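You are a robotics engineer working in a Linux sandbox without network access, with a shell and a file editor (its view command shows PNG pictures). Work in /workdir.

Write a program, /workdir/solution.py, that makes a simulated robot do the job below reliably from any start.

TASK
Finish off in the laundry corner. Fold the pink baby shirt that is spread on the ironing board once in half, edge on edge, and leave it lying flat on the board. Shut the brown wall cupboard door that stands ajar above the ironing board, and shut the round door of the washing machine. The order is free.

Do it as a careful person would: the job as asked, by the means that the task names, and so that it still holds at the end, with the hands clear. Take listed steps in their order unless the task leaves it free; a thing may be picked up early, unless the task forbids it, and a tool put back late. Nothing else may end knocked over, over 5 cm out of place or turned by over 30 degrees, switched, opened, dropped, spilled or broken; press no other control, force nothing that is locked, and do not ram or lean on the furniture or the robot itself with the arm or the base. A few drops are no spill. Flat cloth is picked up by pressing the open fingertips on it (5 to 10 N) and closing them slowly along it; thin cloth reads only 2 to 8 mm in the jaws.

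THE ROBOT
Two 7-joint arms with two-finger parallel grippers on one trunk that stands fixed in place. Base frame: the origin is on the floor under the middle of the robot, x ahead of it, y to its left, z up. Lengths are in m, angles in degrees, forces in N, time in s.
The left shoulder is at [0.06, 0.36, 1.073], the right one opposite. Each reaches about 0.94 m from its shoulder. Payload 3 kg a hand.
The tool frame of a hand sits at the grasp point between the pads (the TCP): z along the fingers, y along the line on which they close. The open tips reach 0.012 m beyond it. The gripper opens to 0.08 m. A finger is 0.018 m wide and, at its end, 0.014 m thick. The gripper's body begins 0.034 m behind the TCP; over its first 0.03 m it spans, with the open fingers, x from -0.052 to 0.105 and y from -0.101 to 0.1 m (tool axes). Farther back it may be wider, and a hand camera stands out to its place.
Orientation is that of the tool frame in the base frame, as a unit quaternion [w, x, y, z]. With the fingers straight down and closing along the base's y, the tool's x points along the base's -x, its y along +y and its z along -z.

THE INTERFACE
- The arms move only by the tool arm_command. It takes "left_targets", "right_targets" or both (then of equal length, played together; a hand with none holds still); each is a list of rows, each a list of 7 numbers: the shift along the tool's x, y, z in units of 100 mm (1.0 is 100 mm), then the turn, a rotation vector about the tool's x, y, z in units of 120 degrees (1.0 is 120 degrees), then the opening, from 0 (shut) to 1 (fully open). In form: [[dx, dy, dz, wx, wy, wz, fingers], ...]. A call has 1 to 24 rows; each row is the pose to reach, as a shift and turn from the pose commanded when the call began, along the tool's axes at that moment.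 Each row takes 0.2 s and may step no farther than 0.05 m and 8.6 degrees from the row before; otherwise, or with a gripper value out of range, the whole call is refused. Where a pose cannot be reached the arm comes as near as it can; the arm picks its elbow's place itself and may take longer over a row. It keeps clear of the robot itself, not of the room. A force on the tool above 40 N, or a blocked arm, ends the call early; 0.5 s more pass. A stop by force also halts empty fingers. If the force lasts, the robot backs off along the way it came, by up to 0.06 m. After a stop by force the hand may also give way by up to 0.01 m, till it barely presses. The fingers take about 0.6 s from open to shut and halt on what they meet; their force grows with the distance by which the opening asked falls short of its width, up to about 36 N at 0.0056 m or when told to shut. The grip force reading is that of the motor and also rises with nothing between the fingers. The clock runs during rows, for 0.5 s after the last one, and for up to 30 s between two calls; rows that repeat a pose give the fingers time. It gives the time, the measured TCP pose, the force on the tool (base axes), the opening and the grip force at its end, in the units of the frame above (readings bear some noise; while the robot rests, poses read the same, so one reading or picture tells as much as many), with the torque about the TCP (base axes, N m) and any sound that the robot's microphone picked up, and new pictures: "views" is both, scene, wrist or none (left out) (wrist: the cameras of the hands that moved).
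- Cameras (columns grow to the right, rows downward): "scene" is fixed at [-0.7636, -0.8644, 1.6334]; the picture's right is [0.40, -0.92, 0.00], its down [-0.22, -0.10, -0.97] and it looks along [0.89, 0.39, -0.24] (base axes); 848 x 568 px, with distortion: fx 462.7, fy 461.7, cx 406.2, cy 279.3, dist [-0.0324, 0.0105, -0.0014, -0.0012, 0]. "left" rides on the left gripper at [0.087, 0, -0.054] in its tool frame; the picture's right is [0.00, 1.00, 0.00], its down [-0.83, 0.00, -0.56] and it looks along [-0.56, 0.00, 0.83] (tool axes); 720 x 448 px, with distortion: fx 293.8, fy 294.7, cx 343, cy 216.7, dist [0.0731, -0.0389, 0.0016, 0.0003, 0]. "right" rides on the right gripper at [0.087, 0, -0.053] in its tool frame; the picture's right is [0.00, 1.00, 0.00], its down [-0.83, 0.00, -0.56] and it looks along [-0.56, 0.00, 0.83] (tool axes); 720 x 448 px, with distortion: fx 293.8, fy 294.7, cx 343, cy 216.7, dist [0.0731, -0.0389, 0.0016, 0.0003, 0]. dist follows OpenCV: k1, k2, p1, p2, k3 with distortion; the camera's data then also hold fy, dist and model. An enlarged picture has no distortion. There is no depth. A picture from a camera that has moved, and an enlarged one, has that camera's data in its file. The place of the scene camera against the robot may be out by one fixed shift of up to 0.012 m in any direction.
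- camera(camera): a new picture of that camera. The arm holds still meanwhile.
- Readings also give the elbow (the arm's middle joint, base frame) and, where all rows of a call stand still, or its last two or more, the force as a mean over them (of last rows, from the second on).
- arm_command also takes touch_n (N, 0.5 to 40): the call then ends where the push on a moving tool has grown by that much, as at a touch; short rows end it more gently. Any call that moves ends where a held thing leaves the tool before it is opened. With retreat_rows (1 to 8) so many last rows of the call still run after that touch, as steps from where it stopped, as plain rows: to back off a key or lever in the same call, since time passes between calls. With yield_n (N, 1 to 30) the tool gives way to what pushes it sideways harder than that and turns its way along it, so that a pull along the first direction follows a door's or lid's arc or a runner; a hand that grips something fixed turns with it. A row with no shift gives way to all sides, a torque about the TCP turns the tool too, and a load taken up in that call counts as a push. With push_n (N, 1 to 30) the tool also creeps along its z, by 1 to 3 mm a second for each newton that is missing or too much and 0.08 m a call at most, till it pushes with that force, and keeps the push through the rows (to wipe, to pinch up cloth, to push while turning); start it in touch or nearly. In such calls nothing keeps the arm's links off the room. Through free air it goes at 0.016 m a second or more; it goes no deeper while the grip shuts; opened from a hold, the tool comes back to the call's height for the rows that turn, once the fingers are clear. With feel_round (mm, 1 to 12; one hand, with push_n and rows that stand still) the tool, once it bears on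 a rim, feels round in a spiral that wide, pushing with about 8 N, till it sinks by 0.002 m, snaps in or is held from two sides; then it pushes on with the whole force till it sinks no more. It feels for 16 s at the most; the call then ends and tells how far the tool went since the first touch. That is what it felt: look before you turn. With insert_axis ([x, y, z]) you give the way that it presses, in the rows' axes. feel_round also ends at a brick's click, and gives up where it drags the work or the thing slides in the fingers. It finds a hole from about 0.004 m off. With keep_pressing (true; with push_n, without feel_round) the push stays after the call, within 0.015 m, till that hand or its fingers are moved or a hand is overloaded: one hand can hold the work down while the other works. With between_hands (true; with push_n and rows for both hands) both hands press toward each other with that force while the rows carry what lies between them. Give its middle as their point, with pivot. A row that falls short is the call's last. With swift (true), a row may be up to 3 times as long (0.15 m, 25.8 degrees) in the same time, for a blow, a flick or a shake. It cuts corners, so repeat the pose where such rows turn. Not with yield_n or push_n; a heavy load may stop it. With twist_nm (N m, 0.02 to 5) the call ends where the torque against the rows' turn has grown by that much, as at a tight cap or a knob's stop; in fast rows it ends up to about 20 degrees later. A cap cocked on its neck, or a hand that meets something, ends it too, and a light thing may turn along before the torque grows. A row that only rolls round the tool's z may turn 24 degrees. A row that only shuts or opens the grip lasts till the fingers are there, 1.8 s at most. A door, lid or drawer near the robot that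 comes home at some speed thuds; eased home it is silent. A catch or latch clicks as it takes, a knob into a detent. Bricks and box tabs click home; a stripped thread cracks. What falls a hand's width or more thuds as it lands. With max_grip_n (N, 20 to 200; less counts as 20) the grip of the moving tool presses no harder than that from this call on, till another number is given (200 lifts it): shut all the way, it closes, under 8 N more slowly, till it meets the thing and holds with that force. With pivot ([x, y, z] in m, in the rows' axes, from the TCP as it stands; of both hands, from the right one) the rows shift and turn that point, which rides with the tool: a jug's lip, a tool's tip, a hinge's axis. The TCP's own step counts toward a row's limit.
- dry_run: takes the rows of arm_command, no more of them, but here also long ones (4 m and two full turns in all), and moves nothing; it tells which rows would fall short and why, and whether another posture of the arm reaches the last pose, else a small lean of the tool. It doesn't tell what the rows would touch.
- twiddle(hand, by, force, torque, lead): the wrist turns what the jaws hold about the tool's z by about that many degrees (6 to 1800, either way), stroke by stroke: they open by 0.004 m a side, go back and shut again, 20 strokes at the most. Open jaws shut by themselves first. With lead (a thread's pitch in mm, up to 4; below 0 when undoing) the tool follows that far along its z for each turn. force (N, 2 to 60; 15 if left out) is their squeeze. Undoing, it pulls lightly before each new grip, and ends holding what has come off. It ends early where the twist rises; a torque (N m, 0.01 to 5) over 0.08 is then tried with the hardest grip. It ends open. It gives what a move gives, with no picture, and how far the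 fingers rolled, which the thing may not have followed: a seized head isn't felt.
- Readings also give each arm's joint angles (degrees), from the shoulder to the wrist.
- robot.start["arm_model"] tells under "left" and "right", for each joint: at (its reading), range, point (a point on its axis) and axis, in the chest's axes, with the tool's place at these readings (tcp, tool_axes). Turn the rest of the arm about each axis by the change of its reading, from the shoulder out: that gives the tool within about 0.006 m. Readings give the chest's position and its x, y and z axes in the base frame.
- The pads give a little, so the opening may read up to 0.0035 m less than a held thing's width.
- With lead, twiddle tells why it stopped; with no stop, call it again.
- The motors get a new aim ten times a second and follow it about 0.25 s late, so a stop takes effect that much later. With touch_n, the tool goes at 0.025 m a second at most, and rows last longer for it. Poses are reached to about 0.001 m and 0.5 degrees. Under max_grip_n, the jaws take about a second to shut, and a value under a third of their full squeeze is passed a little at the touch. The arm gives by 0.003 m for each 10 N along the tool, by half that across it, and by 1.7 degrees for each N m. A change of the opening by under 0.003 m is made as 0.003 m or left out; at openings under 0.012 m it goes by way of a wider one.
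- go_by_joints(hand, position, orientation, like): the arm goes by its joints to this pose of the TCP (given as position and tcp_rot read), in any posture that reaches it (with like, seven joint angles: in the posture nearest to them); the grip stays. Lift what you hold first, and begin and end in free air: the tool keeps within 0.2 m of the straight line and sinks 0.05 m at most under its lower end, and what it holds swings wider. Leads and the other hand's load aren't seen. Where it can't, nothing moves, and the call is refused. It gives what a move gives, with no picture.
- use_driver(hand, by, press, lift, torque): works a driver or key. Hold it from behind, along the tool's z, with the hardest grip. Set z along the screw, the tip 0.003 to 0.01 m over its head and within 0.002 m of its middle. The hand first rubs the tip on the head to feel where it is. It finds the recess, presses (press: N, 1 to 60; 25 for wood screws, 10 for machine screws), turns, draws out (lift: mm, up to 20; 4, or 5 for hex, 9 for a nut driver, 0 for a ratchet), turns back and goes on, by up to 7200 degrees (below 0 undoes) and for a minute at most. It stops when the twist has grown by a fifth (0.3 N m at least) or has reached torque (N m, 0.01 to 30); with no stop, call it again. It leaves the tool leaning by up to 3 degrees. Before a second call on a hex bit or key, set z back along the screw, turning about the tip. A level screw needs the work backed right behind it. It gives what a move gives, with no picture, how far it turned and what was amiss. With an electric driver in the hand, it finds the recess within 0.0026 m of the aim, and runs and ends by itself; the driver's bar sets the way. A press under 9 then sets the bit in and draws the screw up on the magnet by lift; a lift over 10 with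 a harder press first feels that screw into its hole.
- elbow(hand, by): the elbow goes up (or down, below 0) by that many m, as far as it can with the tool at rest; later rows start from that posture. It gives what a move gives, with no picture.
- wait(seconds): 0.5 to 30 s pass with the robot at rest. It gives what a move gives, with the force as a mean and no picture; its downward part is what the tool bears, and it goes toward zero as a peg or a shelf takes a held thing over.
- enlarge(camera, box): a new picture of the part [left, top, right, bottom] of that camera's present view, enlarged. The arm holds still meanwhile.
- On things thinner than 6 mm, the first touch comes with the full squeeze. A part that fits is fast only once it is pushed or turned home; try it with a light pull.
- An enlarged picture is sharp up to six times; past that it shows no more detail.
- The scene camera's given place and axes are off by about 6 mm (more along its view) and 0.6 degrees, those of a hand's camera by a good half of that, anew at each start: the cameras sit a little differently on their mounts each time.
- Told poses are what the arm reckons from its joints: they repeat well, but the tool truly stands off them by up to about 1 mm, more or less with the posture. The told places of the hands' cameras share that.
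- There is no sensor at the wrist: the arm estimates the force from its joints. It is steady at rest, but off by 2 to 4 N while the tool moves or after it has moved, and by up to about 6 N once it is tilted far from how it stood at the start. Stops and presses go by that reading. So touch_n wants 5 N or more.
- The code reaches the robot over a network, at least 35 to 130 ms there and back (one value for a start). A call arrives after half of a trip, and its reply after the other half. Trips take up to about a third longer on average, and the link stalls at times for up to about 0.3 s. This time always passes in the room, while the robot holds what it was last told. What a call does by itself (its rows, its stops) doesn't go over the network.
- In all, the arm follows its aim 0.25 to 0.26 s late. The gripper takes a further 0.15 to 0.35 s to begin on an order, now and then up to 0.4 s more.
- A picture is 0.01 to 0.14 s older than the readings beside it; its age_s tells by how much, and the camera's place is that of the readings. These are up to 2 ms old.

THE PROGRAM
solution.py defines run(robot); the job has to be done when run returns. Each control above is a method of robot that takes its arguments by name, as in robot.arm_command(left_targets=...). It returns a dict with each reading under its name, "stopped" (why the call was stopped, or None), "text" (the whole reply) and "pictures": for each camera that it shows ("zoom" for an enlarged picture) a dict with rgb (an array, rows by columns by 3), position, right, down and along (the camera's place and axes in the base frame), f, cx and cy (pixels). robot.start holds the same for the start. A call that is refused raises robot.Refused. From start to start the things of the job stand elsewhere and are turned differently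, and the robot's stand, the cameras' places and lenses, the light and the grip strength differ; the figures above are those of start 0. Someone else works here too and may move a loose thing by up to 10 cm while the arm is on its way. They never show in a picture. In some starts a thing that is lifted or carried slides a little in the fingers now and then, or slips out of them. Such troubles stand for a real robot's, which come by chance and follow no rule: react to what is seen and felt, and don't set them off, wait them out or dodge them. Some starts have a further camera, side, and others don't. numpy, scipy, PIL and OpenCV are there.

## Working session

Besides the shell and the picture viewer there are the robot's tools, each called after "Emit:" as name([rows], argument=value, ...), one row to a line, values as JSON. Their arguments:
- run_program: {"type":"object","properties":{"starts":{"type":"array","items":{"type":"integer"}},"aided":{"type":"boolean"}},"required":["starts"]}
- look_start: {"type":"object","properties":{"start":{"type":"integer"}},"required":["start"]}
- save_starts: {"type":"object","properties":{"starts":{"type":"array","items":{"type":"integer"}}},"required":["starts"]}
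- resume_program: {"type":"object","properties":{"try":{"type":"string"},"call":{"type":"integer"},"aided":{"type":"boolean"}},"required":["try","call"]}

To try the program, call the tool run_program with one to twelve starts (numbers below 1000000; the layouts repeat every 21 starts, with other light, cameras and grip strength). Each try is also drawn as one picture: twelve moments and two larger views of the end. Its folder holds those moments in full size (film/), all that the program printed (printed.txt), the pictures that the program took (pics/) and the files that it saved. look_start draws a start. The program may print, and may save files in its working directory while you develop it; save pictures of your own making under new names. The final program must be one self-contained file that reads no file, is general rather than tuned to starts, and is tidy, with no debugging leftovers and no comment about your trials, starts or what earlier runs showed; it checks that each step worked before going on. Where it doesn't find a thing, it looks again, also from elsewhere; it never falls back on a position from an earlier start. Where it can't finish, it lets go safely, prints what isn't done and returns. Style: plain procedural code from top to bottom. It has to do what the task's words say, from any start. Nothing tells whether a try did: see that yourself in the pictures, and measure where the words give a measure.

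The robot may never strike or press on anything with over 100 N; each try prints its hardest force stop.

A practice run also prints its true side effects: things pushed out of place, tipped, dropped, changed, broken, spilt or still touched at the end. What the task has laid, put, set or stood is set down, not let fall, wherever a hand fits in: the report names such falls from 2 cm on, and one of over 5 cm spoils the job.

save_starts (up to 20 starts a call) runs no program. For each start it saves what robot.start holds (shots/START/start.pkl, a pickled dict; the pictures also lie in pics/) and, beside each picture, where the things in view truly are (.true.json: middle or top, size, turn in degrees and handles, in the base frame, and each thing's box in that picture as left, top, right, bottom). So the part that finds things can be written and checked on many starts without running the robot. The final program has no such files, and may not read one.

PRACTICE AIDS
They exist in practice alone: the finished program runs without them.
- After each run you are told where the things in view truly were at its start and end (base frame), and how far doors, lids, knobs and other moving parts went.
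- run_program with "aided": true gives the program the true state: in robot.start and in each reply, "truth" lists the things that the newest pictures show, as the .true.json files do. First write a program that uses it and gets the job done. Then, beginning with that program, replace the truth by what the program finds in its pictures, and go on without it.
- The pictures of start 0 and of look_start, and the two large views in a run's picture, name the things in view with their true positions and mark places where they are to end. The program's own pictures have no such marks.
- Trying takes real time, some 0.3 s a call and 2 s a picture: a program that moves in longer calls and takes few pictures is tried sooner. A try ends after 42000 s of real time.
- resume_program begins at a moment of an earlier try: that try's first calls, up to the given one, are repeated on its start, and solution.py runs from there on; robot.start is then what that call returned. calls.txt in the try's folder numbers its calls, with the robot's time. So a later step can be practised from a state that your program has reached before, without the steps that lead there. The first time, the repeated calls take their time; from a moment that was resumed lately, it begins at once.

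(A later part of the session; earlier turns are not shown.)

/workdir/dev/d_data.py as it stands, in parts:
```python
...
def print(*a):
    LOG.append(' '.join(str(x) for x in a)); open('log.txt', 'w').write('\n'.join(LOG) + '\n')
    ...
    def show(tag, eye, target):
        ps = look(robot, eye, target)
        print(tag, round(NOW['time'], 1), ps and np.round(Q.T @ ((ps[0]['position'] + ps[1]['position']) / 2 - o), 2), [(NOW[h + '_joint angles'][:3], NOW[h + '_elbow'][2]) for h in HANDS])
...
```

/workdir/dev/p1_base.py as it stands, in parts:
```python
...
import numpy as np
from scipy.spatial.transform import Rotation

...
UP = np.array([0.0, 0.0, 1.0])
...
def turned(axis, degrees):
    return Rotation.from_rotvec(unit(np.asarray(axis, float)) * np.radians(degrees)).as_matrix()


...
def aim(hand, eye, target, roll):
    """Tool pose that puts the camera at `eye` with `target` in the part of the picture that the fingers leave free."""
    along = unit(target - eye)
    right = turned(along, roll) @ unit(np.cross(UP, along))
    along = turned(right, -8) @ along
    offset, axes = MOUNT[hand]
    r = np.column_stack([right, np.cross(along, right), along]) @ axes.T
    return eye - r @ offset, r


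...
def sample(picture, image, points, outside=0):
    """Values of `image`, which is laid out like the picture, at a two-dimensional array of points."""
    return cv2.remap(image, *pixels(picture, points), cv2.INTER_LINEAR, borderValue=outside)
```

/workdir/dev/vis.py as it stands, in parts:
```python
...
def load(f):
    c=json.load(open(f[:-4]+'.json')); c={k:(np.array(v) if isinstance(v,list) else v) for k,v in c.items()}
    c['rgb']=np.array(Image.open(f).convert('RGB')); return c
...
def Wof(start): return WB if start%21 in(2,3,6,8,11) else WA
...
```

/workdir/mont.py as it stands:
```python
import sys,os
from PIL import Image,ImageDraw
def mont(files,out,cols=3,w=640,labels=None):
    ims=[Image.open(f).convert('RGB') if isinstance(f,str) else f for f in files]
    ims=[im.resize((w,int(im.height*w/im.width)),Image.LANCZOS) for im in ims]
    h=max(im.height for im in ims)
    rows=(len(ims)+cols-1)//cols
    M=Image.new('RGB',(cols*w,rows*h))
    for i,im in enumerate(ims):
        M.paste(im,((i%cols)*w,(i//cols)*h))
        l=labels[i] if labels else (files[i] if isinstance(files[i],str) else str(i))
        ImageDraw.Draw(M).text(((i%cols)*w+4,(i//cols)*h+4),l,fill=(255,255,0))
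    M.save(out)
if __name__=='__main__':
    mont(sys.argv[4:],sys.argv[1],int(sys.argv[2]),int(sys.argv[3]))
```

Emit:
run_program(starts=[21,23,34,24,40,27,31,29,36,32,49,58], aided=true)

```text
start 21: the program ran to its end; ended at 74 s after 25 calls; force stops 0; side effects: none; picture: runs/006_start21/film.png
truly, at the start (base frame, m): mending cupboard left door middle [0.397, -0.411, 1.774], turned to 25.0 degrees (shut 0.0, open 100.0); washing machine door middle [0.745, 0.337, 0.442], turned to 30.0 degrees (shut 0.0, open 130.0); pink baby shirt middle [0.418, -0.56, 0.88], its own corners [[0.389, -0.347, 0.882], [0.205, -0.53, 0.881], [0.26, -0.801, 0.882], [0.66, -0.402, 0.882]], 100% lying open; ironing board top top [0.362, -0.599, 0.879], turned -135.0 degrees; green clothes peg middle [0.522, -0.55, 1.525], turned -134.0 degrees; yellow clothes peg middle [0.556, -0.514, 1.525], turned -134.0 degrees; green clothes peg middle [0.54, -0.534, 1.525], turned -139.0 degrees; yellow clothes peg middle [0.572, -0.5, 1.525], turned -137.0 degrees; blue clothes peg middle [0.591, -0.485, 1.525], turned -133.0 degrees; blue clothes peg middle [0.604, -0.464, 1.525], turned -137.0 degrees; red clothes peg middle [0.624, -0.451, 1.525], turned -132.0 degrees; green clothes peg middle [0.586, -0.586, 1.525], turned -133.0 degrees; green clothes peg middle [0.569, -0.603, 1.525], turned -135.0 degrees; yellow clothes peg middle [0.609, -0.567, 1.525], turned -131.0 degrees; yellow clothes peg middle [0.625, -0.548, 1.525], turned -133.0 degrees; blue clothes peg middle [0.64, -0.537, 1.525], turned -133.0 degrees
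truly, at the end (base frame, m): mending cupboard left door middle [0.397, -0.411, 1.774], turned to 25.0 degrees (shut 0.0, open 100.0); washing machine door middle [0.745, 0.337, 0.442], turned to 30.0 degrees (shut 0.0, open 130.0); pink baby shirt middle [0.418, -0.56, 0.88], its own corners [[0.389, -0.347, 0.882], [0.205, -0.53, 0.881], [0.26, -0.801, 0.882], [0.66, -0.402, 0.882]], 100% lying open; ironing board top top [0.362, -0.599, 0.879], turned -135.0 degrees; washing machine program dial middle [0.811, 0.243, 0.776], turned to 0.0 degrees (shut 0.0, open 315.0)
truly, parts that move: mending cupboard left door turns from 0 (shut) to 100 (open) degrees: 25 at the start, 25 to 25 on the way, 25 at the end; washing machine door turns from 0 (shut) to 130 (open) degrees: 30 at the start, 30 to 30 on the way, 30 at the end; washing machine program dial turns from 0 (shut) to 315 (open) degrees: 0 at the start, 0 to 0 on the way, 0 at the end; washing machine start button slides from 0 (shut) to 2 (open) mm: -0 at the start, -0 to -0 on the way, -0 at the end; washing machine power button slides from 0 (shut) to 2 (open) mm: -0 at the start, -0 to -0 on the way, -0 at the end

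start 23: the program ran to its end; ended at 98 s after 29 calls; force stops 0; side effects: none; picture: runs/006_start23/film.png
truly, at the start (base frame, m): mending cupboard left door middle [0.571, 0.29, 1.774], turned to 25.0 degrees (shut 0.0, open 100.0); washing machine door middle [0.289, 1.065, 0.442], turned to 30.0 degrees (shut 0.0, open 130.0); pink baby shirt middle [0.692, 0.2, 0.88], its own corners [[0.52, 0.33, 0.882], [0.52, 0.07, 0.881], [0.751, -0.083, 0.882], [0.751, 0.483, 0.882]], 100% lying open; ironing board top top [0.68, 0.132, 0.879], turned -90.0 degrees
truly, at the end (base frame, m): mending cupboard left door middle [0.571, 0.29, 1.774], turned to 25.0 degrees (shut 0.0, open 100.0); washing machine door middle [0.289, 1.065, 0.442], turned to 30.0 degrees (shut 0.0, open 130.0); pink baby shirt middle [0.692, 0.2, 0.88], its own corners [[0.52, 0.33, 0.882], [0.52, 0.07, 0.881], [0.751, -0.083, 0.882], [0.751, 0.483, 0.882]], 100% lying open; ironing board top top [0.68, 0.132, 0.879], turned -90.0 degrees
truly, parts that move: mending cupboard left door turns from 0 (shut) to 100 (open) degrees: 25 at the start, 25 to 25 on the way, 25 at the end; washing machine door turns from 0 (shut) to 130 (open) degrees: 30 at the start, 30 to 30 on the way, 30 at the end; washing machine start button slides from 0 (shut) to 2 (open) mm: -0 at the start, -0 to -0 on the way, -0 at the end; washing machine power button slides from 0 (shut) to 2 (open) mm: -0 at the start, -0 to -0 on the way, -0 at the end; washing machine program dial turns from 0 (shut) to 315 (open) degrees: 0 at the start, 0 to 0 on the way, 0 at the end

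start 34: the program ran to its end; ended at 75 s after 25 calls; force stops 0; side effects: none; picture: runs/006_start34/film.png
truly, at the start (base frame, m): mending cupboard left door middle [0.397, -0.411, 1.774], turned to 25.0 degrees (shut 0.0, open 100.0); washing machine door middle [0.745, 0.337, 0.442], turned to 30.0 degrees (shut 0.0, open 130.0); pink baby shirt middle [0.418, -0.56, 0.88], its own corners [[0.389, -0.347, 0.882], [0.205, -0.53, 0.881], [0.26, -0.801, 0.882], [0.66, -0.402, 0.882]], 100% lying open; ironing board top top [0.362, -0.599, 0.879], turned -135.0 degrees; yellow clothes peg middle [0.556, -0.514, 1.525], turned -134.0 degrees; yellow clothes peg middle [0.572, -0.5, 1.525], turned -137.0 degrees; blue clothes peg middle [0.591, -0.485, 1.525], turned -133.0 degrees; blue clothes peg middle [0.604, -0.464, 1.525], turned -137.0 degrees; red clothes peg middle [0.624, -0.451, 1.525], turned -132.0 degrees; red clothes peg middle [0.641, -0.431, 1.525], turned -135.0 degrees
truly, at the end (base frame, m): mending cupboard left door middle [0.397, -0.411, 1.774], turned to 25.0 degrees (shut 0.0, open 100.0); washing machine door middle [0.745, 0.337, 0.442], turned to 30.0 degrees (shut 0.0, open 130.0); pink baby shirt middle [0.418, -0.56, 0.88], its own corners [[0.389, -0.347, 0.882], [0.205, -0.53, 0.881], [0.26, -0.801, 0.882], [0.66, -0.402, 0.882]], 100% lying open; ironing board top top [0.362, -0.599, 0.879], turned -135.0 degrees; washing machine program dial middle [0.811, 0.243, 0.776], turned to 0.0 degrees (shut 0.0, open 315.0)
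truly, parts that move: mending cupboard left door turns from 0 (shut) to 100 (open) degrees: 25 at the start, 25 to 25 on the way, 25 at the end; washing machine door turns from 0 (shut) to 130 (open) degrees: 30 at the start, 30 to 30 on the way, 30 at the end; washing machine program dial turns from 0 (shut) to 315 (open) degrees: 0 at the start, 0 to 0 on the way, 0 at the end; washing machine start button slides from 0 (shut) to 2 (open) mm: -0 at the start, -0 to -0 on the way, -0 at the end; washing machine power button slides from 0 (shut) to 2 (open) mm: -0 at the start, -0 to -0 on the way, -0 at the end

start 24: the program ran to its end; ended at 95 s after 29 calls; force stops 0; side effects: none; picture: runs/006_start24/film.png
truly, at the start (base frame, m): mending cupboard left door middle [0.571, 0.29, 1.774], turned to 25.0 degrees (shut 0.0, open 100.0); washing machine door middle [0.289, 1.065, 0.442], turned to 30.0 degrees (shut 0.0, open 130.0); pink baby shirt middle [0.692, 0.2, 0.88], its own corners [[0.52, 0.33, 0.882], [0.52, 0.07, 0.881], [0.751, -0.083, 0.882], [0.751, 0.483, 0.882]], 100% lying open; ironing board top top [0.68, 0.132, 0.879], turned -90.0 degrees; tape roll middle [0.756, 0.131, 1.527], turned -87.0 degrees
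truly, at the end (base frame, m): mending cupboard left door middle [0.571, 0.29, 1.774], turned to 25.0 degrees (shut 0.0, open 100.0); washing machine door middle [0.289, 1.065, 0.442], turned to 30.0 degrees (shut 0.0, open 130.0); pink baby shirt middle [0.692, 0.2, 0.88], its own corners [[0.52, 0.33, 0.882], [0.52, 0.07, 0.881], [0.751, -0.083, 0.882], [0.751, 0.483, 0.882]], 100% lying open; ironing board top top [0.68, 0.132, 0.879], turned -90.0 degrees
truly, parts that move: mending cupboard left door turns from 0 (shut) to 100 (open) degrees: 25 at the start, 25 to 25 on the way, 25 at the end; washing machine door turns from 0 (shut) to 130 (open) degrees: 30 at the start, 30 to 30 on the way, 30 at the end; washing machine start button slides from 0 (shut) to 2 (open) mm: -0 at the start, -0 to -0 on the way, -0 at the end; washing machine power button slides from 0 (shut) to 2 (open) mm: -0 at the start, -0 to -0 on the way, -0 at the end; washing machine program dial turns from 0 (shut) to 315 (open) degrees: 0 at the start, 0 to 0 on the way, 0 at the end

start 40: the program ran to its end; ended at 74 s after 25 calls; force stops 0; side effects: none; picture: runs/006_start40/film.png
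truly, at the start (base frame, m): mending cupboard left door middle [0.397, -0.411, 1.774], turned to 25.0 degrees (shut 0.0, open 100.0); washing machine door middle [0.745, 0.337, 0.442], turned to 30.0 degrees (shut 0.0, open 130.0); pink baby shirt middle [0.418, -0.56, 0.88], its own corners [[0.389, -0.347, 0.882], [0.205, -0.53, 0.881], [0.26, -0.801, 0.882], [0.66, -0.402, 0.882]], 100% lying open; ironing board top top [0.362, -0.599, 0.879], turned -135.0 degrees; green clothes peg middle [0.522, -0.55, 1.525], turned -134.0 degrees; yellow clothes peg middle [0.556, -0.514, 1.525], turned -134.0 degrees; green clothes peg middle [0.54, -0.534, 1.525], turned -139.0 degrees; yellow clothes peg middle [0.572, -0.5, 1.525], turned -137.0 degrees; blue clothes peg middle [0.591, -0.485, 1.525], turned -133.0 degrees; green clothes peg middle [0.586, -0.586, 1.525], turned -133.0 degrees; green clothes peg middle [0.569, -0.603, 1.525], turned -135.0 degrees; yellow clothes peg middle [0.609, -0.567, 1.525], turned -131.0 degrees; yellow clothes peg middle [0.625, -0.548, 1.525], turned -133.0 degrees; blue clothes peg middle [0.64, -0.537, 1.525], turned -133.0 degrees; blue clothes peg middle [0.662, -0.517, 1.525], turned -135.0 degrees; red clothes peg middle [0.677, -0.504, 1.525], turned -132.0 degrees
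truly, at the end (base frame, m): mending cupboard left door middle [0.397, -0.411, 1.774], turned to 25.0 degrees (shut 0.0, open 100.0); washing machine door middle [0.745, 0.337, 0.442], turned to 30.0 degrees (shut 0.0, open 130.0); pink baby shirt middle [0.418, -0.56, 0.88], its own corners [[0.389, -0.347, 0.882], [0.205, -0.53, 0.881], [0.26, -0.801, 0.882], [0.66, -0.402, 0.882]], 100% lying open; ironing board top top [0.362, -0.599, 0.879], turned -135.0 degrees; washing machine program dial middle [0.811, 0.243, 0.776], turned to 0.0 degrees (shut 0.0, open 315.0)
truly, parts that move: mending cupboard left door turns from 0 (shut) to 100 (open) degrees: 25 at the start, 25 to 25 on the way, 25 at the end; washing machine door turns from 0 (shut) to 130 (open) degrees: 30 at the start, 30 to 30 on the way, 30 at the end; washing machine program dial turns from 0 (shut) to 315 (open) degrees: 0 at the start, 0 to 0 on the way, 0 at the end; washing machine start button slides from 0 (shut) to 2 (open) mm: -0 at the start, -0 to -0 on the way, -0 at the end; washing machine power button slides from 0 (shut) to 2 (open) mm: -0 at the start, -0 to -0 on the way, -0 at the end

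start 27: the program ran to its end; ended at 93 s after 29 calls; force stops 0; side effects: none; picture: runs/006_start27/film.png
truly, at the start (base frame, m): mending cupboard left door middle [0.571, 0.29, 1.774], turned to 25.0 degrees (shut 0.0, open 100.0); washing machine door middle [0.289, 1.065, 0.442], turned to 30.0 degrees (shut 0.0, open 130.0); pink baby shirt middle [0.692, 0.2, 0.88], its own corners [[0.52, 0.33, 0.882], [0.52, 0.07, 0.881], [0.751, -0.083, 0.882], [0.751, 0.483, 0.882]], 100% lying open; ironing board top top [0.68, 0.132, 0.879], turned -90.0 degrees
truly, at the end (base frame, m): mending cupboard left door middle [0.571, 0.29, 1.774], turned to 25.0 degrees (shut 0.0, open 100.0); washing machine door middle [0.289, 1.065, 0.442], turned to 30.0 degrees (shut 0.0, open 130.0); pink baby shirt middle [0.692, 0.2, 0.88], its own corners [[0.52, 0.33, 0.882], [0.52, 0.07, 0.881], [0.751, -0.083, 0.882], [0.751, 0.483, 0.882]], 100% lying open; ironing board top top [0.68, 0.132, 0.879], turned -90.0 degrees
truly, parts that move: mending cupboard left door turns from 0 (shut) to 100 (open) degrees: 25 at the start, 25 to 25 on the way, 25 at the end; washing machine door turns from 0 (shut) to 130 (open) degrees: 30 at the start, 30 to 30 on the way, 30 at the end; washing machine start button slides from 0 (shut) to 2 (open) mm: -0 at the start, -0 to -0 on the way, -0 at the end; washing machine power button slides from 0 (shut) to 2 (open) mm: -0 at the start, -0 to -0 on the way, -0 at the end; washing machine program dial turns from 0 (shut) to 315 (open) degrees: 0 at the start, 0 to 0 on the way, 0 at the end

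start 31: the program ran to its end; ended at 77 s after 25 calls; force stops 0; side effects: none; picture: runs/006_start31/film.png
truly, at the start (base frame, m): mending cupboard left door middle [0.397, -0.411, 1.774], turned to 25.0 degrees (shut 0.0, open 100.0); washing machine door middle [0.745, 0.337, 0.442], turned to 30.0 degrees (shut 0.0, open 130.0); pink baby shirt middle [0.418, -0.56, 0.88], its own corners [[0.389, -0.347, 0.882], [0.205, -0.53, 0.881], [0.26, -0.801, 0.882], [0.66, -0.402, 0.882]], 100% lying open; ironing board top top [0.362, -0.599, 0.879], turned -135.0 degrees; yellow clothes peg middle [0.556, -0.514, 1.525], turned -134.0 degrees; blue clothes peg middle [0.591, -0.485, 1.525], turned -133.0 degrees; blue clothes peg middle [0.604, -0.464, 1.525], turned -137.0 degrees; red clothes peg middle [0.624, -0.451, 1.525], turned -132.0 degrees; red clothes peg middle [0.641, -0.431, 1.525], turned -135.0 degrees
truly, at the end (base frame, m): mending cupboard left door middle [0.397, -0.411, 1.774], turned to 25.0 degrees (shut 0.0, open 100.0); washing machine door middle [0.745, 0.337, 0.442], turned to 30.0 degrees (shut 0.0, open 130.0); pink baby shirt middle [0.418, -0.56, 0.88], its own corners [[0.389, -0.347, 0.882], [0.205, -0.53, 0.881], [0.26, -0.801, 0.882], [0.66, -0.402, 0.882]], 100% lying open; ironing board top top [0.362, -0.599, 0.879], turned -135.0 degrees; washing machine program dial middle [0.811, 0.243, 0.776], turned to 0.0 degrees (shut 0.0, open 315.0)
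truly, parts that move: mending cupboard left door turns from 0 (shut) to 100 (open) degrees: 25 at the start, 25 to 25 on the way, 25 at the end; washing machine door turns from 0 (shut) to 130 (open) degrees: 30 at the start, 30 to 30 on the way, 30 at the end; washing machine program dial turns from 0 (shut) to 315 (open) degrees: 0 at the start, 0 to 0 on the way, 0 at the end; washing machine start button slides from 0 (shut) to 2 (open) mm: -0 at the start, -0 to -0 on the way, -0 at the end; washing machine power button slides from 0 (shut) to 2 (open) mm: -0 at the start, -0 to -0 on the way, -0 at the end

start 29: the program ran to its end; ended at 91 s after 29 calls; force stops 0; side effects: none; picture: runs/006_start29/film.png
truly, at the start (base frame, m): mending cupboard left door middle [0.571, 0.29, 1.774], turned to 25.0 degrees (shut 0.0, open 100.0); washing machine door middle [0.289, 1.065, 0.442], turned to 30.0 degrees (shut 0.0, open 130.0); pink baby shirt middle [0.692, 0.2, 0.88], its own corners [[0.52, 0.33, 0.882], [0.52, 0.07, 0.881], [0.751, -0.083, 0.882], [0.751, 0.483, 0.882]], 100% lying open; ironing board top top [0.68, 0.132, 0.879], turned -90.0 degrees
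truly, at the end (base frame, m): mending cupboard left door middle [0.571, 0.29, 1.774], turned to 25.0 degrees (shut 0.0, open 100.0); washing machine door middle [0.289, 1.065, 0.442], turned to 30.0 degrees (shut 0.0, open 130.0); pink baby shirt middle [0.692, 0.2, 0.88], its own corners [[0.52, 0.33, 0.882], [0.52, 0.07, 0.881], [0.751, -0.083, 0.882], [0.751, 0.483, 0.882]], 100% lying open; ironing board top top [0.68, 0.132, 0.879], turned -90.0 degrees
truly, parts that move: mending cupboard left door turns from 0 (shut) to 100 (open) degrees: 25 at the start, 25 to 25 on the way, 25 at the end; washing machine door turns from 0 (shut) to 130 (open) degrees: 30 at the start, 30 to 30 on the way, 30 at the end; washing machine start button slides from 0 (shut) to 2 (open) mm: -0 at the start, -0 to -0 on the way, -0 at the end; washing machine power button slides from 0 (shut) to 2 (open) mm: -0 at the start, -0 to -0 on the way, -0 at the end; washing machine program dial turns from 0 (shut) to 315 (open) degrees: 0 at the start, 0 to 0 on the way, 0 at the end

start 36: the program ran to its end; ended at 74 s after 25 calls; force stops 0; side effects: none; picture: runs/006_start36/film.png
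truly, at the start (base frame, m): mending cupboard left door middle [0.397, -0.411, 1.774], turned to 25.0 degrees (shut 0.0, open 100.0); washing machine door middle [0.745, 0.337, 0.442], turned to 30.0 degrees (shut 0.0, open 130.0); pink baby shirt middle [0.418, -0.56, 0.88], its own corners [[0.389, -0.347, 0.882], [0.205, -0.53, 0.881], [0.26, -0.801, 0.882], [0.66, -0.402, 0.882]], 100% lying open; ironing board top top [0.362, -0.599, 0.879], turned -135.0 degrees; green clothes peg middle [0.522, -0.55, 1.525], turned -134.0 degrees; yellow clothes peg middle [0.556, -0.514, 1.525], turned -134.0 degrees; green clothes peg middle [0.54, -0.534, 1.525], turned -139.0 degrees; yellow clothes peg middle [0.572, -0.5, 1.525], turned -137.0 degrees; blue clothes peg middle [0.591, -0.485, 1.525], turned -133.0 degrees; blue clothes peg middle [0.604, -0.464, 1.525], turned -137.0 degrees; green clothes peg middle [0.586, -0.586, 1.525], turned -133.0 degrees; green clothes peg middle [0.569, -0.603, 1.525], turned -135.0 degrees; yellow clothes peg middle [0.609, -0.567, 1.525], turned -131.0 degrees
truly, at the end (base frame, m): mending cupboard left door middle [0.397, -0.411, 1.774], turned to 25.0 degrees (shut 0.0, open 100.0); washing machine door middle [0.745, 0.337, 0.442], turned to 30.0 degrees (shut 0.0, open 130.0); pink baby shirt middle [0.418, -0.56, 0.88], its own corners [[0.389, -0.347, 0.882], [0.205, -0.53, 0.881], [0.26, -0.801, 0.882], [0.66, -0.402, 0.882]], 100% lying open; ironing board top top [0.362, -0.599, 0.879], turned -135.0 degrees; washing machine program dial middle [0.811, 0.243, 0.776], turned to 0.0 degrees (shut 0.0, open 315.0)
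truly, parts that move: mending cupboard left door turns from 0 (shut) to 100 (open) degrees: 25 at the start, 25 to 25 on the way, 25 at the end; washing machine door turns from 0 (shut) to 130 (open) degrees: 30 at the start, 30 to 30 on the way, 30 at the end; washing machine program dial turns from 0 (shut) to 315 (open) degrees: 0 at the start, 0 to 0 on the way, 0 at the end; washing machine start button slides from 0 (shut) to 2 (open) mm: -0 at the start, -0 to -0 on the way, -0 at the end; washing machine power button slides from 0 (shut) to 2 (open) mm: -0 at the start, -0 to -0 on the way, -0 at the end

start 32: the program ran to its end; ended at 95 s after 29 calls; force stops 0; side effects: none; picture: runs/006_start32/film.png
truly, at the start (base frame, m): mending cupboard left door middle [0.571, 0.29, 1.774], turned to 25.0 degrees (shut 0.0, open 100.0); washing machine door middle [0.289, 1.065, 0.442], turned to 30.0 degrees (shut 0.0, open 130.0); pink baby shirt middle [0.692, 0.2, 0.88], its own corners [[0.52, 0.33, 0.882], [0.52, 0.07, 0.881], [0.751, -0.083, 0.882], [0.751, 0.483, 0.882]], 100% lying open; ironing board top top [0.68, 0.132, 0.879], turned -90.0 degrees
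truly, at the end (base frame, m): mending cupboard left door middle [0.571, 0.29, 1.774], turned to 25.0 degrees (shut 0.0, open 100.0); washing machine door middle [0.289, 1.065, 0.442], turned to 30.0 degrees (shut 0.0, open 130.0); pink baby shirt middle [0.692, 0.2, 0.88], its own corners [[0.52, 0.33, 0.882], [0.52, 0.07, 0.881], [0.751, -0.083, 0.882], [0.751, 0.483, 0.882]], 100% lying open; ironing board top top [0.68, 0.132, 0.879], turned -90.0 degrees
truly, parts that move: mending cupboard left door turns from 0 (shut) to 100 (open) degrees: 25 at the start, 25 to 25 on the way, 25 at the end; washing machine door turns from 0 (shut) to 130 (open) degrees: 30 at the start, 30 to 30 on the way, 30 at the end; washing machine start button slides from 0 (shut) to 2 (open) mm: -0 at the start, -0 to -0 on the way, -0 at the end; washing machine power button slides from 0 (shut) to 2 (open) mm: -0 at the start, -0 to -0 on the way, -0 at the end; washing machine program dial turns from 0 (shut) to 315 (open) degrees: 0 at the start, 0 to 0 on the way, 0 at the end

start 49: the program ran to its end; ended at 76 s after 25 calls; force stops 0; side effects: none; picture: runs/006_start49/film.png
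truly, at the start (base frame, m): mending cupboard left door middle [0.397, -0.411, 1.774], turned to 25.0 degrees (shut 0.0, open 100.0); washing machine door middle [0.745, 0.337, 0.442], turned to 30.0 degrees (shut 0.0, open 130.0); pink baby shirt middle [0.418, -0.56, 0.88], its own corners [[0.389, -0.347, 0.882], [0.205, -0.53, 0.881], [0.26, -0.801, 0.882], [0.66, -0.402, 0.882]], 100% lying open; ironing board top top [0.362, -0.599, 0.879], turned -135.0 degrees; green clothes peg middle [0.522, -0.55, 1.525], turned -134.0 degrees; yellow clothes peg middle [0.556, -0.514, 1.525], turned -134.0 degrees; green clothes peg middle [0.54, -0.534, 1.525], turned -139.0 degrees; blue clothes peg middle [0.604, -0.464, 1.525], turned -137.0 degrees; red clothes peg middle [0.641, -0.431, 1.525], turned -135.0 degrees
truly, at the end (base frame, m): mending cupboard left door middle [0.397, -0.411, 1.774], turned to 25.0 degrees (shut 0.0, open 100.0); washing machine door middle [0.745, 0.337, 0.442], turned to 30.0 degrees (shut 0.0, open 130.0); pink baby shirt middle [0.418, -0.56, 0.88], its own corners [[0.389, -0.347, 0.882], [0.205, -0.53, 0.881], [0.26, -0.801, 0.882], [0.66, -0.402, 0.882]], 100% lying open; ironing board top top [0.362, -0.599, 0.879], turned -135.0 degrees; washing machine program dial middle [0.811, 0.243, 0.776], turned to 0.0 degrees (shut 0.0, open 315.0)
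truly, parts that move: mending cupboard left door turns from 0 (shut) to 100 (open) degrees: 25 at the start, 25 to 25 on the way, 25 at the end; washing machine door turns from 0 (shut) to 130 (open) degrees: 30 at the start, 30 to 30 on the way, 30 at the end; washing machine program dial turns from 0 (shut) to 315 (open) degrees: 0 at the start, 0 to 0 on the way, 0 at the end; washing machine start button slides from 0 (shut) to 2 (open) mm: -0 at the start, -0 to -0 on the way, -0 at the end; washing machine power button slides from 0 (shut) to 2 (open) mm: -0 at the start, -0 to -0 on the way, -0 at the end

start 58: the program ran to its end; ended at 73 s after 25 calls; force stops 0; side effects: none; picture: runs/006_start58/film.png
truly, at the start (base frame, m): mending cupboard left door middle [0.397, -0.411, 1.774], turned to 25.0 degrees (shut 0.0, open 100.0); washing machine door middle [0.745, 0.337, 0.442], turned to 30.0 degrees (shut 0.0, open 130.0); pink baby shirt middle [0.418, -0.56, 0.88], its own corners [[0.389, -0.347, 0.882], [0.205, -0.53, 0.881], [0.26, -0.801, 0.882], [0.66, -0.402, 0.882]], 100% lying open; ironing board top top [0.362, -0.599, 0.879], turned -135.0 degrees; green clothes peg middle [0.522, -0.55, 1.525], turned -134.0 degrees; yellow clothes peg middle [0.556, -0.514, 1.525], turned -134.0 degrees; green clothes peg middle [0.54, -0.534, 1.525], turned -139.0 degrees; yellow clothes peg middle [0.572, -0.5, 1.525], turned -137.0 degrees; blue clothes peg middle [0.591, -0.485, 1.525], turned -133.0 degrees; blue clothes peg middle [0.604, -0.464, 1.525], turned -137.0 degrees; red clothes peg middle [0.624, -0.451, 1.525], turned -132.0 degrees; red clothes peg middle [0.641, -0.431, 1.525], turned -135.0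 degrees; green clothes peg middle [0.586, -0.586, 1.525], turned -133.0 degrees; green clothes peg middle [0.569, -0.603, 1.525], turned -135.0 degrees; yellow clothes peg middle [0.609, -0.567, 1.525], turned -131.0 degrees; yellow clothes peg middle [0.625, -0.548, 1.525], turned -133.0 degrees
truly, at the end (base frame, m): mending cupboard left door middle [0.397, -0.411, 1.774], turned to 25.0 degrees (shut 0.0, open 100.0); washing machine door middle [0.745, 0.337, 0.442], turned to 30.0 degrees (shut 0.0, open 130.0); pink baby shirt middle [0.418, -0.56, 0.88], its own corners [[0.389, -0.347, 0.882], [0.205, -0.53, 0.881], [0.26, -0.801, 0.882], [0.66, -0.402, 0.882]], 100% lying open; ironing board top top [0.362, -0.599, 0.879], turned -135.0 degrees; washing machine program dial middle [0.811, 0.243, 0.776], turned to 0.0 degrees (shut 0.0, open 315.0)
truly, parts that move: mending cupboard left door turns from 0 (shut) to 100 (open) degrees: 25 at the start, 25 to 25 on the way, 25 at the end; washing machine door turns from 0 (shut) to 130 (open) degrees: 30 at the start, 30 to 30 on the way, 30 at the end; washing machine program dial turns from 0 (shut) to 315 (open) degrees: 0 at the start, 0 to 0 on the way, 0 at the end; washing machine start button slides from 0 (shut) to 2 (open) mm: -0 at the start, -0 to -0 on the way, -0 at the end; washing machine power button slides from 0 (shut) to 2 (open) mm: -0 at the start, -0 to -0 on the way, -0 at the end
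```

```bash
cd /workdir
cat runs/006_start21/log.txt runs/006_start23/log.txt | cut -c1-140; ls runs/006_start21/pics runs/006_start23/pics | grep png | tr '\n' ' '; python3 mont.py view/a.png 4 440 $(ls runs/006_start21/pics/*_{left,right}.png | sort | awk 'NR>2 && (NR<5 || NR%2==1)') $(ls runs/006_start23/pics/*_{left,right}.png | sort | awk 'NR>4 && NR%2==1')
```

```text
shirt 7.5 [0.5  0.2  1.22] [([-0.6, -8.4, 0.6], 1.3982), ([2.2, -53.0, -1.9], 1.3292)]
cupboard 17.2 [0.08 0.41 1.32] [([-1.3, -8.2, 1.1], 1.398), ([2.2, -52.8, -1.9], 1.3299)]
cupboard 27.0 [0.15 0.5  1.32] [([-0.5, -9.0, 0.5], 1.3981), ([2.2, -52.8, -1.9], 1.3299)]
cupboard 27.0 [] [([-0.5, -9.0, 0.5], 1.3981), ([2.2, -52.8, -1.9], 1.3299)]
lookout 40.0 [-0.53  0.9   1.15] [([3.1, -8.3, -2.7], 1.398), ([2.2, -52.8, -1.8], 1.3299)]
lookout 50.0 [ 0.6  -0.23  1.15] [([3.0, -8.3, -2.8], 1.398), ([-0.5, -52.7, 0.1], 1.3302)]
lookout 58.3 [0.25 0.55 1.15] [([4.4, -8.3, -4.3], 1.3979), ([-0.5, -52.7, 0.1], 1.3302)]
washer 67.5 [-0.15  1.2   0.9 ] [([13.3, -8.3, -12.4], 1.3971), ([-0.5, -52.7, 0.1], 1.3302)]
washer 74.2 [-0.   0.8  0.9] [([13.3, -8.2, -12.3], 1.397), ([-0.5, -52.7, 0.1], 1.3302)]
shirt 8.8 [0.5  0.2  1.14] [([3.6, -30.3, -3.1], 1.3869), ([0.1, -8.3, -0.1], 1.398)]
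cupboard 19.5 [0.25 0.2  1.4 ] [([6.9, -29.9, -5.9], 1.388), ([0.1, -8.4, -0.1], 1.398)]
cupboard 28.9 [0.15 0.6  1.4 ] [([7.8, -30.3, -6.7], 1.3869), ([0.1, -8.3, 0.0], 1.3981)]
cupboard 38.8 [ 0.15 -0.1   1.32] [([7.8, -30.3, -6.7], 1.387), ([-3.4, -8.3, 3.4], 1.3979)]
lookout 50.4 [0.05 0.8  1.15] [([11.9, -30.4, -10.2], 1.387), ([-3.4, -8.2, 3.4], 1.398)]
lookout 62.9 [ 0.05 -0.8   1.15] [([11.9, -30.4, -10.2], 1.387), ([-6.4, -8.6, 6.1], 1.398)]
lookout 70.7 [0.35 0.   1.15] [([12.5, -30.0, -10.4], 1.387), ([-6.4, -8.6, 6.1], 1.3979)]
washer 85.9 [-0.35  1.    0.98] [([17.6, -31.3, -15.1], 1.3839), ([-6.4, -8.6, 6.1], 1.3981)]
washer 97.6 [-0.   0.8  0.9] [([18.4, -31.4, -15.5], 1.384), ([-6.4, -8.6, 6.1], 1.3981)]
000_left.png 000_right.png 000_scene.png 001_left.png 001_right.png 002_right.png 003_right.png 006_left.png 008_left.png 010_left.png 012_left.png 015_left.png 017_left.png 020_right.png 022_right.png 024_left.png 026_left.png 028_left.png 030_left.png 033_left.png 034_left.png 000_left.png 000_right.png 000_scene.png 001_left.png 001_right.png 002_left.png 004_left.png 006_left.png 008_left.png 011_left.png 012_left.png 015_right.png 017_right.png 020_left.png 022_left.png 025_right.png 027_right.png 030_left.png 031_left.png 034_left.png 036_left.png 040_left.png 042_left.png 
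```

View /workdir/view/a.png

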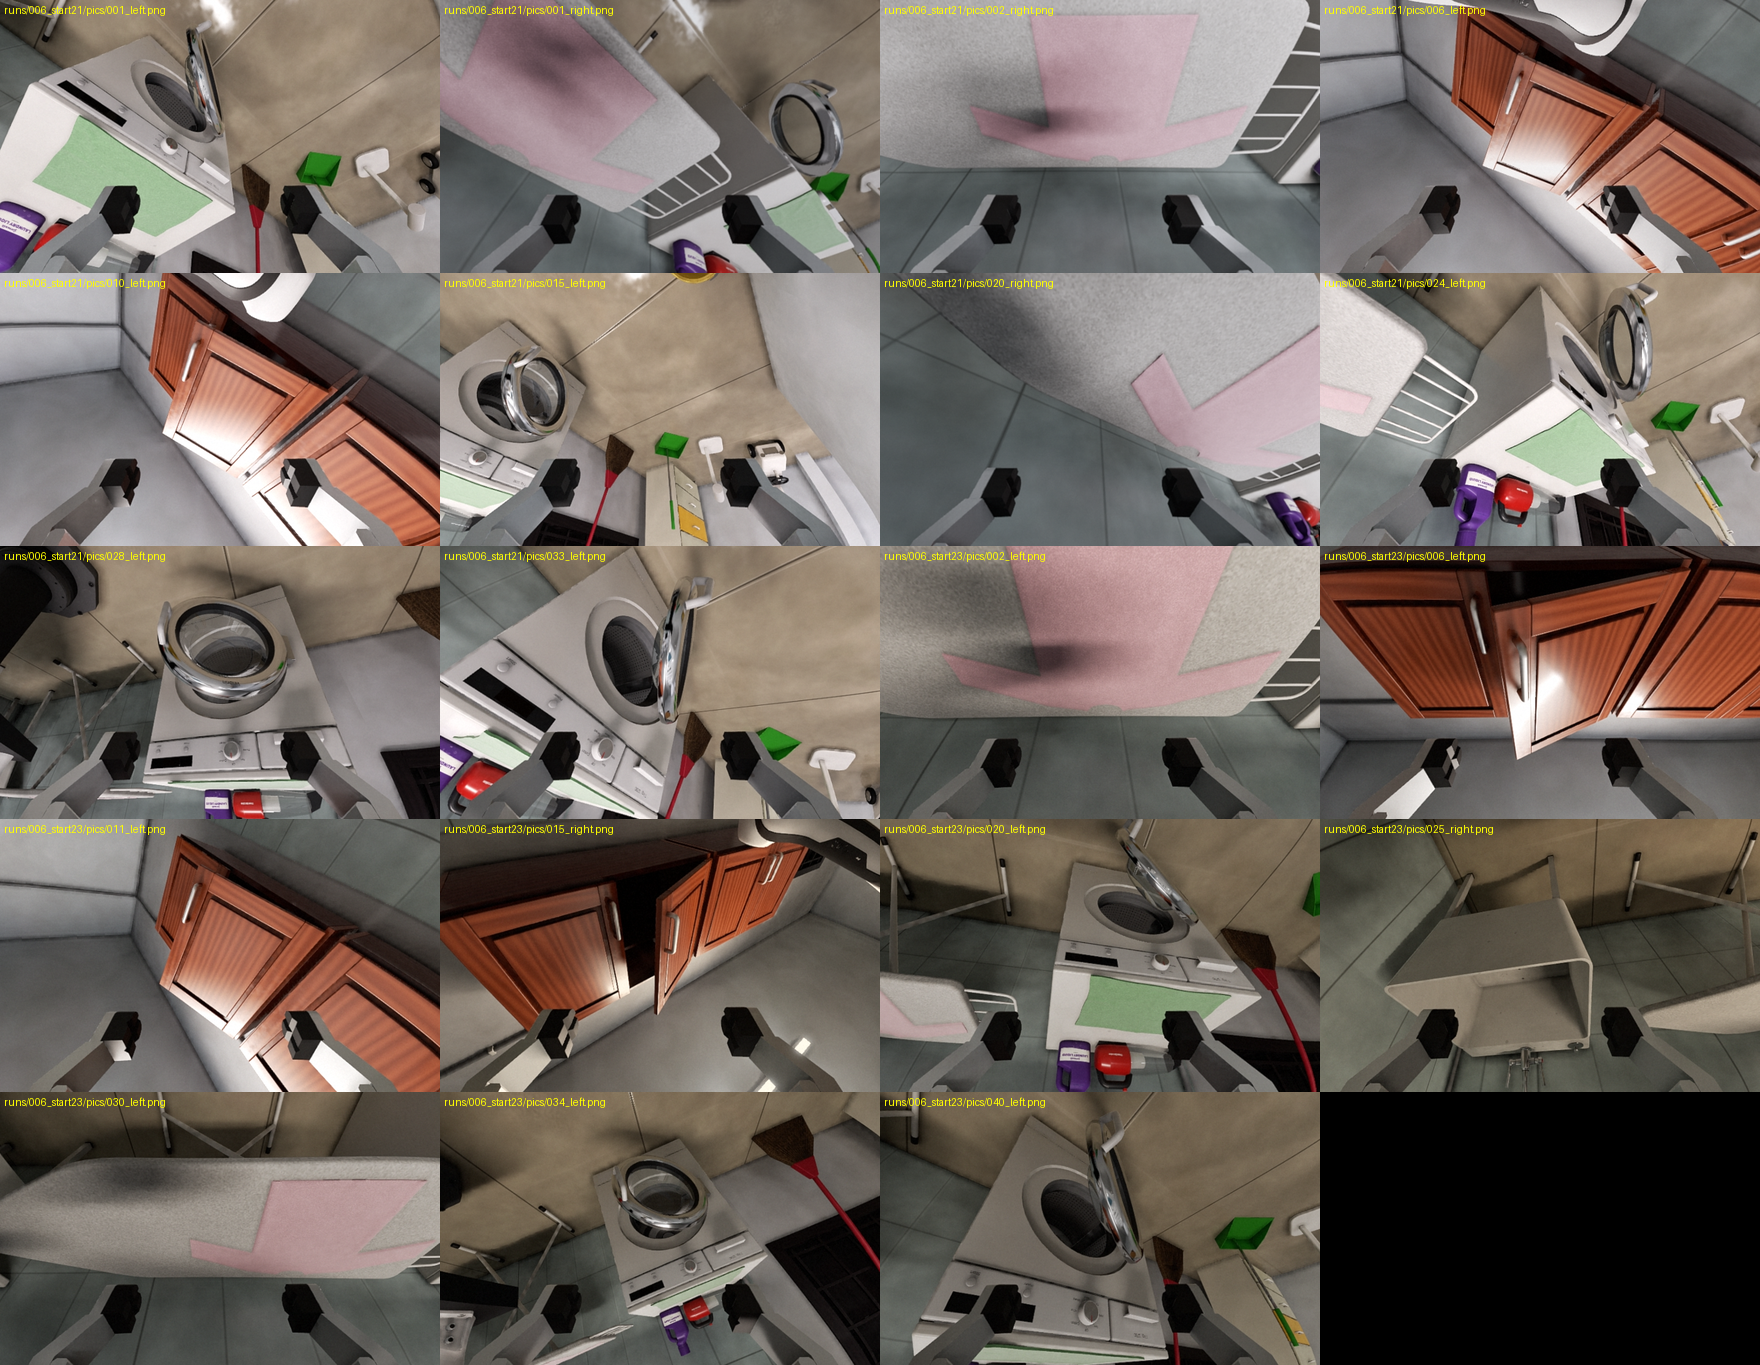

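```bash
cd /workdir; sed -i 's/along = turned(right, -8) @ along/along = turned(right, -3) @ along/' dev/p1_base.py
cat > dev/p2_shirt.py <<'E'

# ---------------------------------------------------------------- finding the shirt

def chroma(rgb):
    """Logarithms of red over green and of blue over green."""
    logs = np.log(rgb.astype(np.float32) + 6)
    return logs[..., 0] - logs[..., 1], logs[..., 2] - logs[..., 1]


def largest_patch(mask):
    mask = cv2.morphologyEx(mask.astype(np.uint8), cv2.MORPH_OPEN, np.ones((3, 3)))
    count, labels, stats, _ = cv2.connectedComponentsWithStats(mask)
    return labels == 1 + np.argmax(stats[1:, cv2.CC_STAT_AREA]) if count > 1 else mask > 0


def pink_patch(picture):
    """1 on the largest pale pink patch, else 0. Its edge is set halfway to the colour of what it lies on."""
    red, blue = chroma(cv2.GaussianBlur(picture['rgb'], (0, 0), 1.2))
    pink = np.where((red > 0) & (red < 0.55) & (blue > -0.15) & (blue < 0.3), red + blue, 0)
    patch = largest_patch(pink > 0.14)
    if patch.sum() > 500:
        around = cv2.dilate(patch.astype(np.uint8), np.ones((21, 21))) > patch
        patch = largest_patch(pink > (np.median(pink[patch]) + np.median((red + blue)[around])) / 2)
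    return patch.astype(np.float32)


def find_cloth(pictures):
    """Points, 2 mm apart, of the pink cloth that two pictures show. It lies at the height at which they agree."""
    patches = [pink_patch(picture) for picture in pictures]
    if len(patches) < 2 or min(patch.sum() for patch in patches) < 3000:
        return None
    first = pictures[0]
    row, column = np.mean(np.nonzero(patches[0]), axis=1)
    ray = first['along'] + ((column - first['cx']) * first['right'] + (row - first['cy']) * first['down']) / first['f']

    def from_above(height, cell):
        span = np.arange(-0.42, 0.42, cell)
        grid = np.dstack([*np.meshgrid(span, span), np.zeros((len(span), len(span)))])
        grid += first['position'] + ray * (height - first['position'][2]) / ray[2]
        return grid, np.array([sample(picture, patch, grid, np.nan) for picture, patch in zip(pictures, patches)])

    def agreement(height):
        maps = from_above(height, 0.005)[1]
        return np.nansum(maps.min(0)) / (np.nansum(maps.max(0)) + 1)

    height = max(np.arange(0.6, 1.05, 0.02), key=agreement)
    height = max(height + np.arange(-0.02, 0.02, 0.002), key=agreement)
    if agreement(height) < 0.85:
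        return None
    grid, maps = from_above(height, 0.002)
    return grid[np.nansum(maps - 0.5, axis=0) > 0]


def overlap(points, others):
    """Share of the points that lie on the cloth given by `others`."""
    return np.mean(cKDTree(others[:, :2]).query(points[:, :2], distance_upper_bound=0.003)[0] < 1)


def shirt_shape(cloth):
    """The shirt's frame (origin in the middle of the hem, x toward the neck) and its points in that frame."""
    middle, some = cloth.mean(0), cloth[::41]
    tree = cKDTree(cloth)

    def asymmetry(line):
        across = turned(UP, line[0])[:, 1]
        mirrored = some - 2 * np.outer((some - middle) @ across - line[1], across)
        return np.minimum(tree.query(mirrored, distance_upper_bound=0.02)[0], 0.02).mean()

    angle, offset = min(itertools.product(range(0, 180, 4), (-0.02, 0, 0.02)), key=asymmetry)
    for by_angle, by_offset in ((2, 0.008), (0.7, 0.003), (0.25, 0.001)):
        near = itertools.product(angle + by_angle * np.arange(-2, 3), offset + by_offset * np.arange(-2, 3))
        angle, offset = min(near, key=asymmetry)
    axes = turned(UP, angle)
    origin = middle + offset * axes[:, 1]
    x, y, _ = ((cloth - origin) @ axes).T
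    if np.average(x, weights=y * y) < 0:  # the sleeves are at the neck's end
        axes, x = turned(UP, angle + 180), -x
    origin = origin + (np.percentile(x, 1) - 0.002) * axes[:, 0]
    return {'origin': origin, 'axes': axes, 'points': (cloth - origin) @ axes, 'asymmetry': asymmetry((angle, offset))}

E
sed -i 's/^from scipy.spatial.transform import Rotation/from scipy.spatial import cKDTree\nfrom scipy.spatial.transform import Rotation/' dev/p1_base.py
cat > dev/ev.py <<'E'
import sys,glob,os,time; sys.path.insert(0,'/workdir/dev')
from vis import load,Wof
import numpy as np,cv2
def code(*parts):
    ns={}; exec(''.join(open(f'/workdir/dev/{p}.py').read() for p in parts),ns); return ns
def frame(n):
    W=Wof(n); o=W([0,0,0]); M=np.array([W(e)-o for e in np.eye(3)]); return (lambda P:(np.asarray(P)-o)@M.T),M,W
def wrist(d):
    return [f for f in sorted(glob.glob(d+'/pics/*.png')) if f.endswith(('left.png','right.png'))]
def runs(pat):
    return [(int(d.split('start')[1]),d) for d in sorted(glob.glob('/workdir/runs/'+pat))]
def isB(n): return n%21 in(2,3,6,8,11)
E
cat > dev/c3.py <<'E'
from ev import *
ns=code('p1_base','p2_shirt'); ims=[]
for n,d in runs('006_*'):
    B,M,W=frame(n); fs=wrist(d); h='left' if isB(n) else 'right'; o='right' if isB(n) else 'left'
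    for tag,pair in [('first',[f'{d}/pics/00{k}_{h}.png' for k in (0,1)]),('other',[f'{d}/pics/00{k}_{o}.png' for k in (0,1)]),('over',fs[4:6])]:
        t=time.time(); c=ns['find_cloth']([load(f) for f in pair])
        if c is None: print(n,tag,None); continue
        s=ns['shirt_shape'](c); ax=M@s['axes'][:,0]; P=s['points']
        print(n,tag,np.round(B(s['origin']),3),round(np.degrees(np.arctan2(ax[1],ax[0])),1),'asym',round(s['asymmetry'],4),'area',round(len(c)*4e-6,4),np.round(P.min(0)[:2],3),np.round(P.max(0)[:2],3),round(time.time()-t,1))
        if tag!='other':
            im=np.zeros((200,320),np.uint8); Q=B(c); im[np.clip((.88-Q[:,0])*500,0,199).astype(int),np.clip((.52-Q[:,1])*500,0,319).astype(int)]=255; ims.append(cv2.dilate(im,np.ones((2,2))))
while len(ims)%4: ims.append(ims[0]*0)
cv2.imwrite('/workdir/view/a.png',np.vstack([np.hstack(ims[i:i+4]) for i in range(0,len(ims),4)]))
E
cd dev; python3 c3.py | grep -v "other None"
```

```text
21 first [0.522 0.2   0.884] 0.0 asym 0.0006 area 0.1003 [-0.004 -0.284] [0.313 0.277] 0.2
21 over [0.523 0.198 0.876] -0.1 asym 0.0003 area 0.1095 [-0.002 -0.288] [0.323 0.291] 0.2
23 first [0.523 0.202 0.884] 0.0 asym 0.0009 area 0.0995 [ 0.    -0.285] [0.318 0.283] 0.2
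23 other [0.794 0.312 0.89 ] -119.3 asym 0.0021 area 0.0711 [-0.024 -0.169] [0.408 0.153] 0.2
23 over [0.532 0.199 0.888] 0.0 asym 0.0007 area 0.0985 [ 0.    -0.279] [0.302 0.279] 0.3
24 first [0.516 0.197 0.884] 0.0 asym 0.0013 area 0.0969 [-0.002 -0.284] [0.314 0.282] 0.3
24 other [0.811 0.317 0.89 ] -121.6 asym 0.0022 area 0.0721 [-0.023 -0.168] [0.415 0.156] 0.2
24 over [0.533 0.197 0.886] 0.0 asym 0.0001 area 0.0976 [-0.002 -0.281] [0.296 0.279] 0.2
27 first [0.525 0.201 0.882] 0.0 asym 0.0011 area 0.0954 [ 0.   -0.28] [0.312 0.278] 0.3
27 other [0.798 0.316 0.886] -118.7 asym 0.0023 area 0.0741 [-0.026 -0.171] [0.417 0.152] 0.2
27 over [0.535 0.198 0.87 ] 0.0 asym 0.0003 area 0.109 [-0.002 -0.291] [0.32  0.289] 0.3
29 first None
29 over None
31 first [0.522 0.197 0.886] 0.5 asym 0.001 area 0.1026 [-0.003 -0.287] [0.317 0.28 ] 0.2
31 over [0.52  0.194 0.878] 0.1 asym 0.0006 area 0.1096 [-0.002 -0.287] [0.323 0.293] 0.2
32 first [0.522 0.201 0.882] 0.0 asym 0.0017 area 0.0943 [-0.002 -0.281] [0.314 0.281] 0.2
32 other [0.803 0.322 0.884] -120.0 asym 0.0022 area 0.0727 [-0.027 -0.17 ] [0.416 0.154] 0.2
32 over None
34 first [0.523 0.2   0.878] -0.1 asym 0.0006 area 0.1033 [-0.002 -0.287] [0.319 0.282] 0.3
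34 over [0.524 0.197 0.874] -0.1 asym 0.0004 area 0.1084 [-0.002 -0.288] [0.322 0.29 ] 0.3
36 first [0.519 0.199 0.886] 0.7 asym 0.001 area 0.0985 [-0.004 -0.282] [0.311 0.275] 0.3
36 over [0.52  0.2   0.876] 0.1 asym 0.0005 area 0.1067 [-0.002 -0.286] [0.319 0.287] 0.2
40 first None
40 over [0.522 0.201 0.88 ] -0.1 asym 0.0004 area 0.1039 [-0.001 -0.284] [0.317 0.282] 0.2
49 first [0.516 0.206 0.888] -0.1 asym 0.0007 area 0.0985 [-0.002 -0.281] [0.312 0.274] 0.2
49 over [0.521 0.204 0.878] -0.1 asym 0.0005 area 0.1089 [-0.003 -0.286] [0.322 0.291] 0.2
58 first [0.527 0.197 0.878] 1.5 asym 0.0009 area 0.104 [-0.004 -0.29 ] [0.319 0.279] 0.2
58 over [0.523 0.194 0.872] 0.0 asym 0.0003 area 0.1096 [-0.002 -0.29 ] [0.324 0.29 ] 0.3
```

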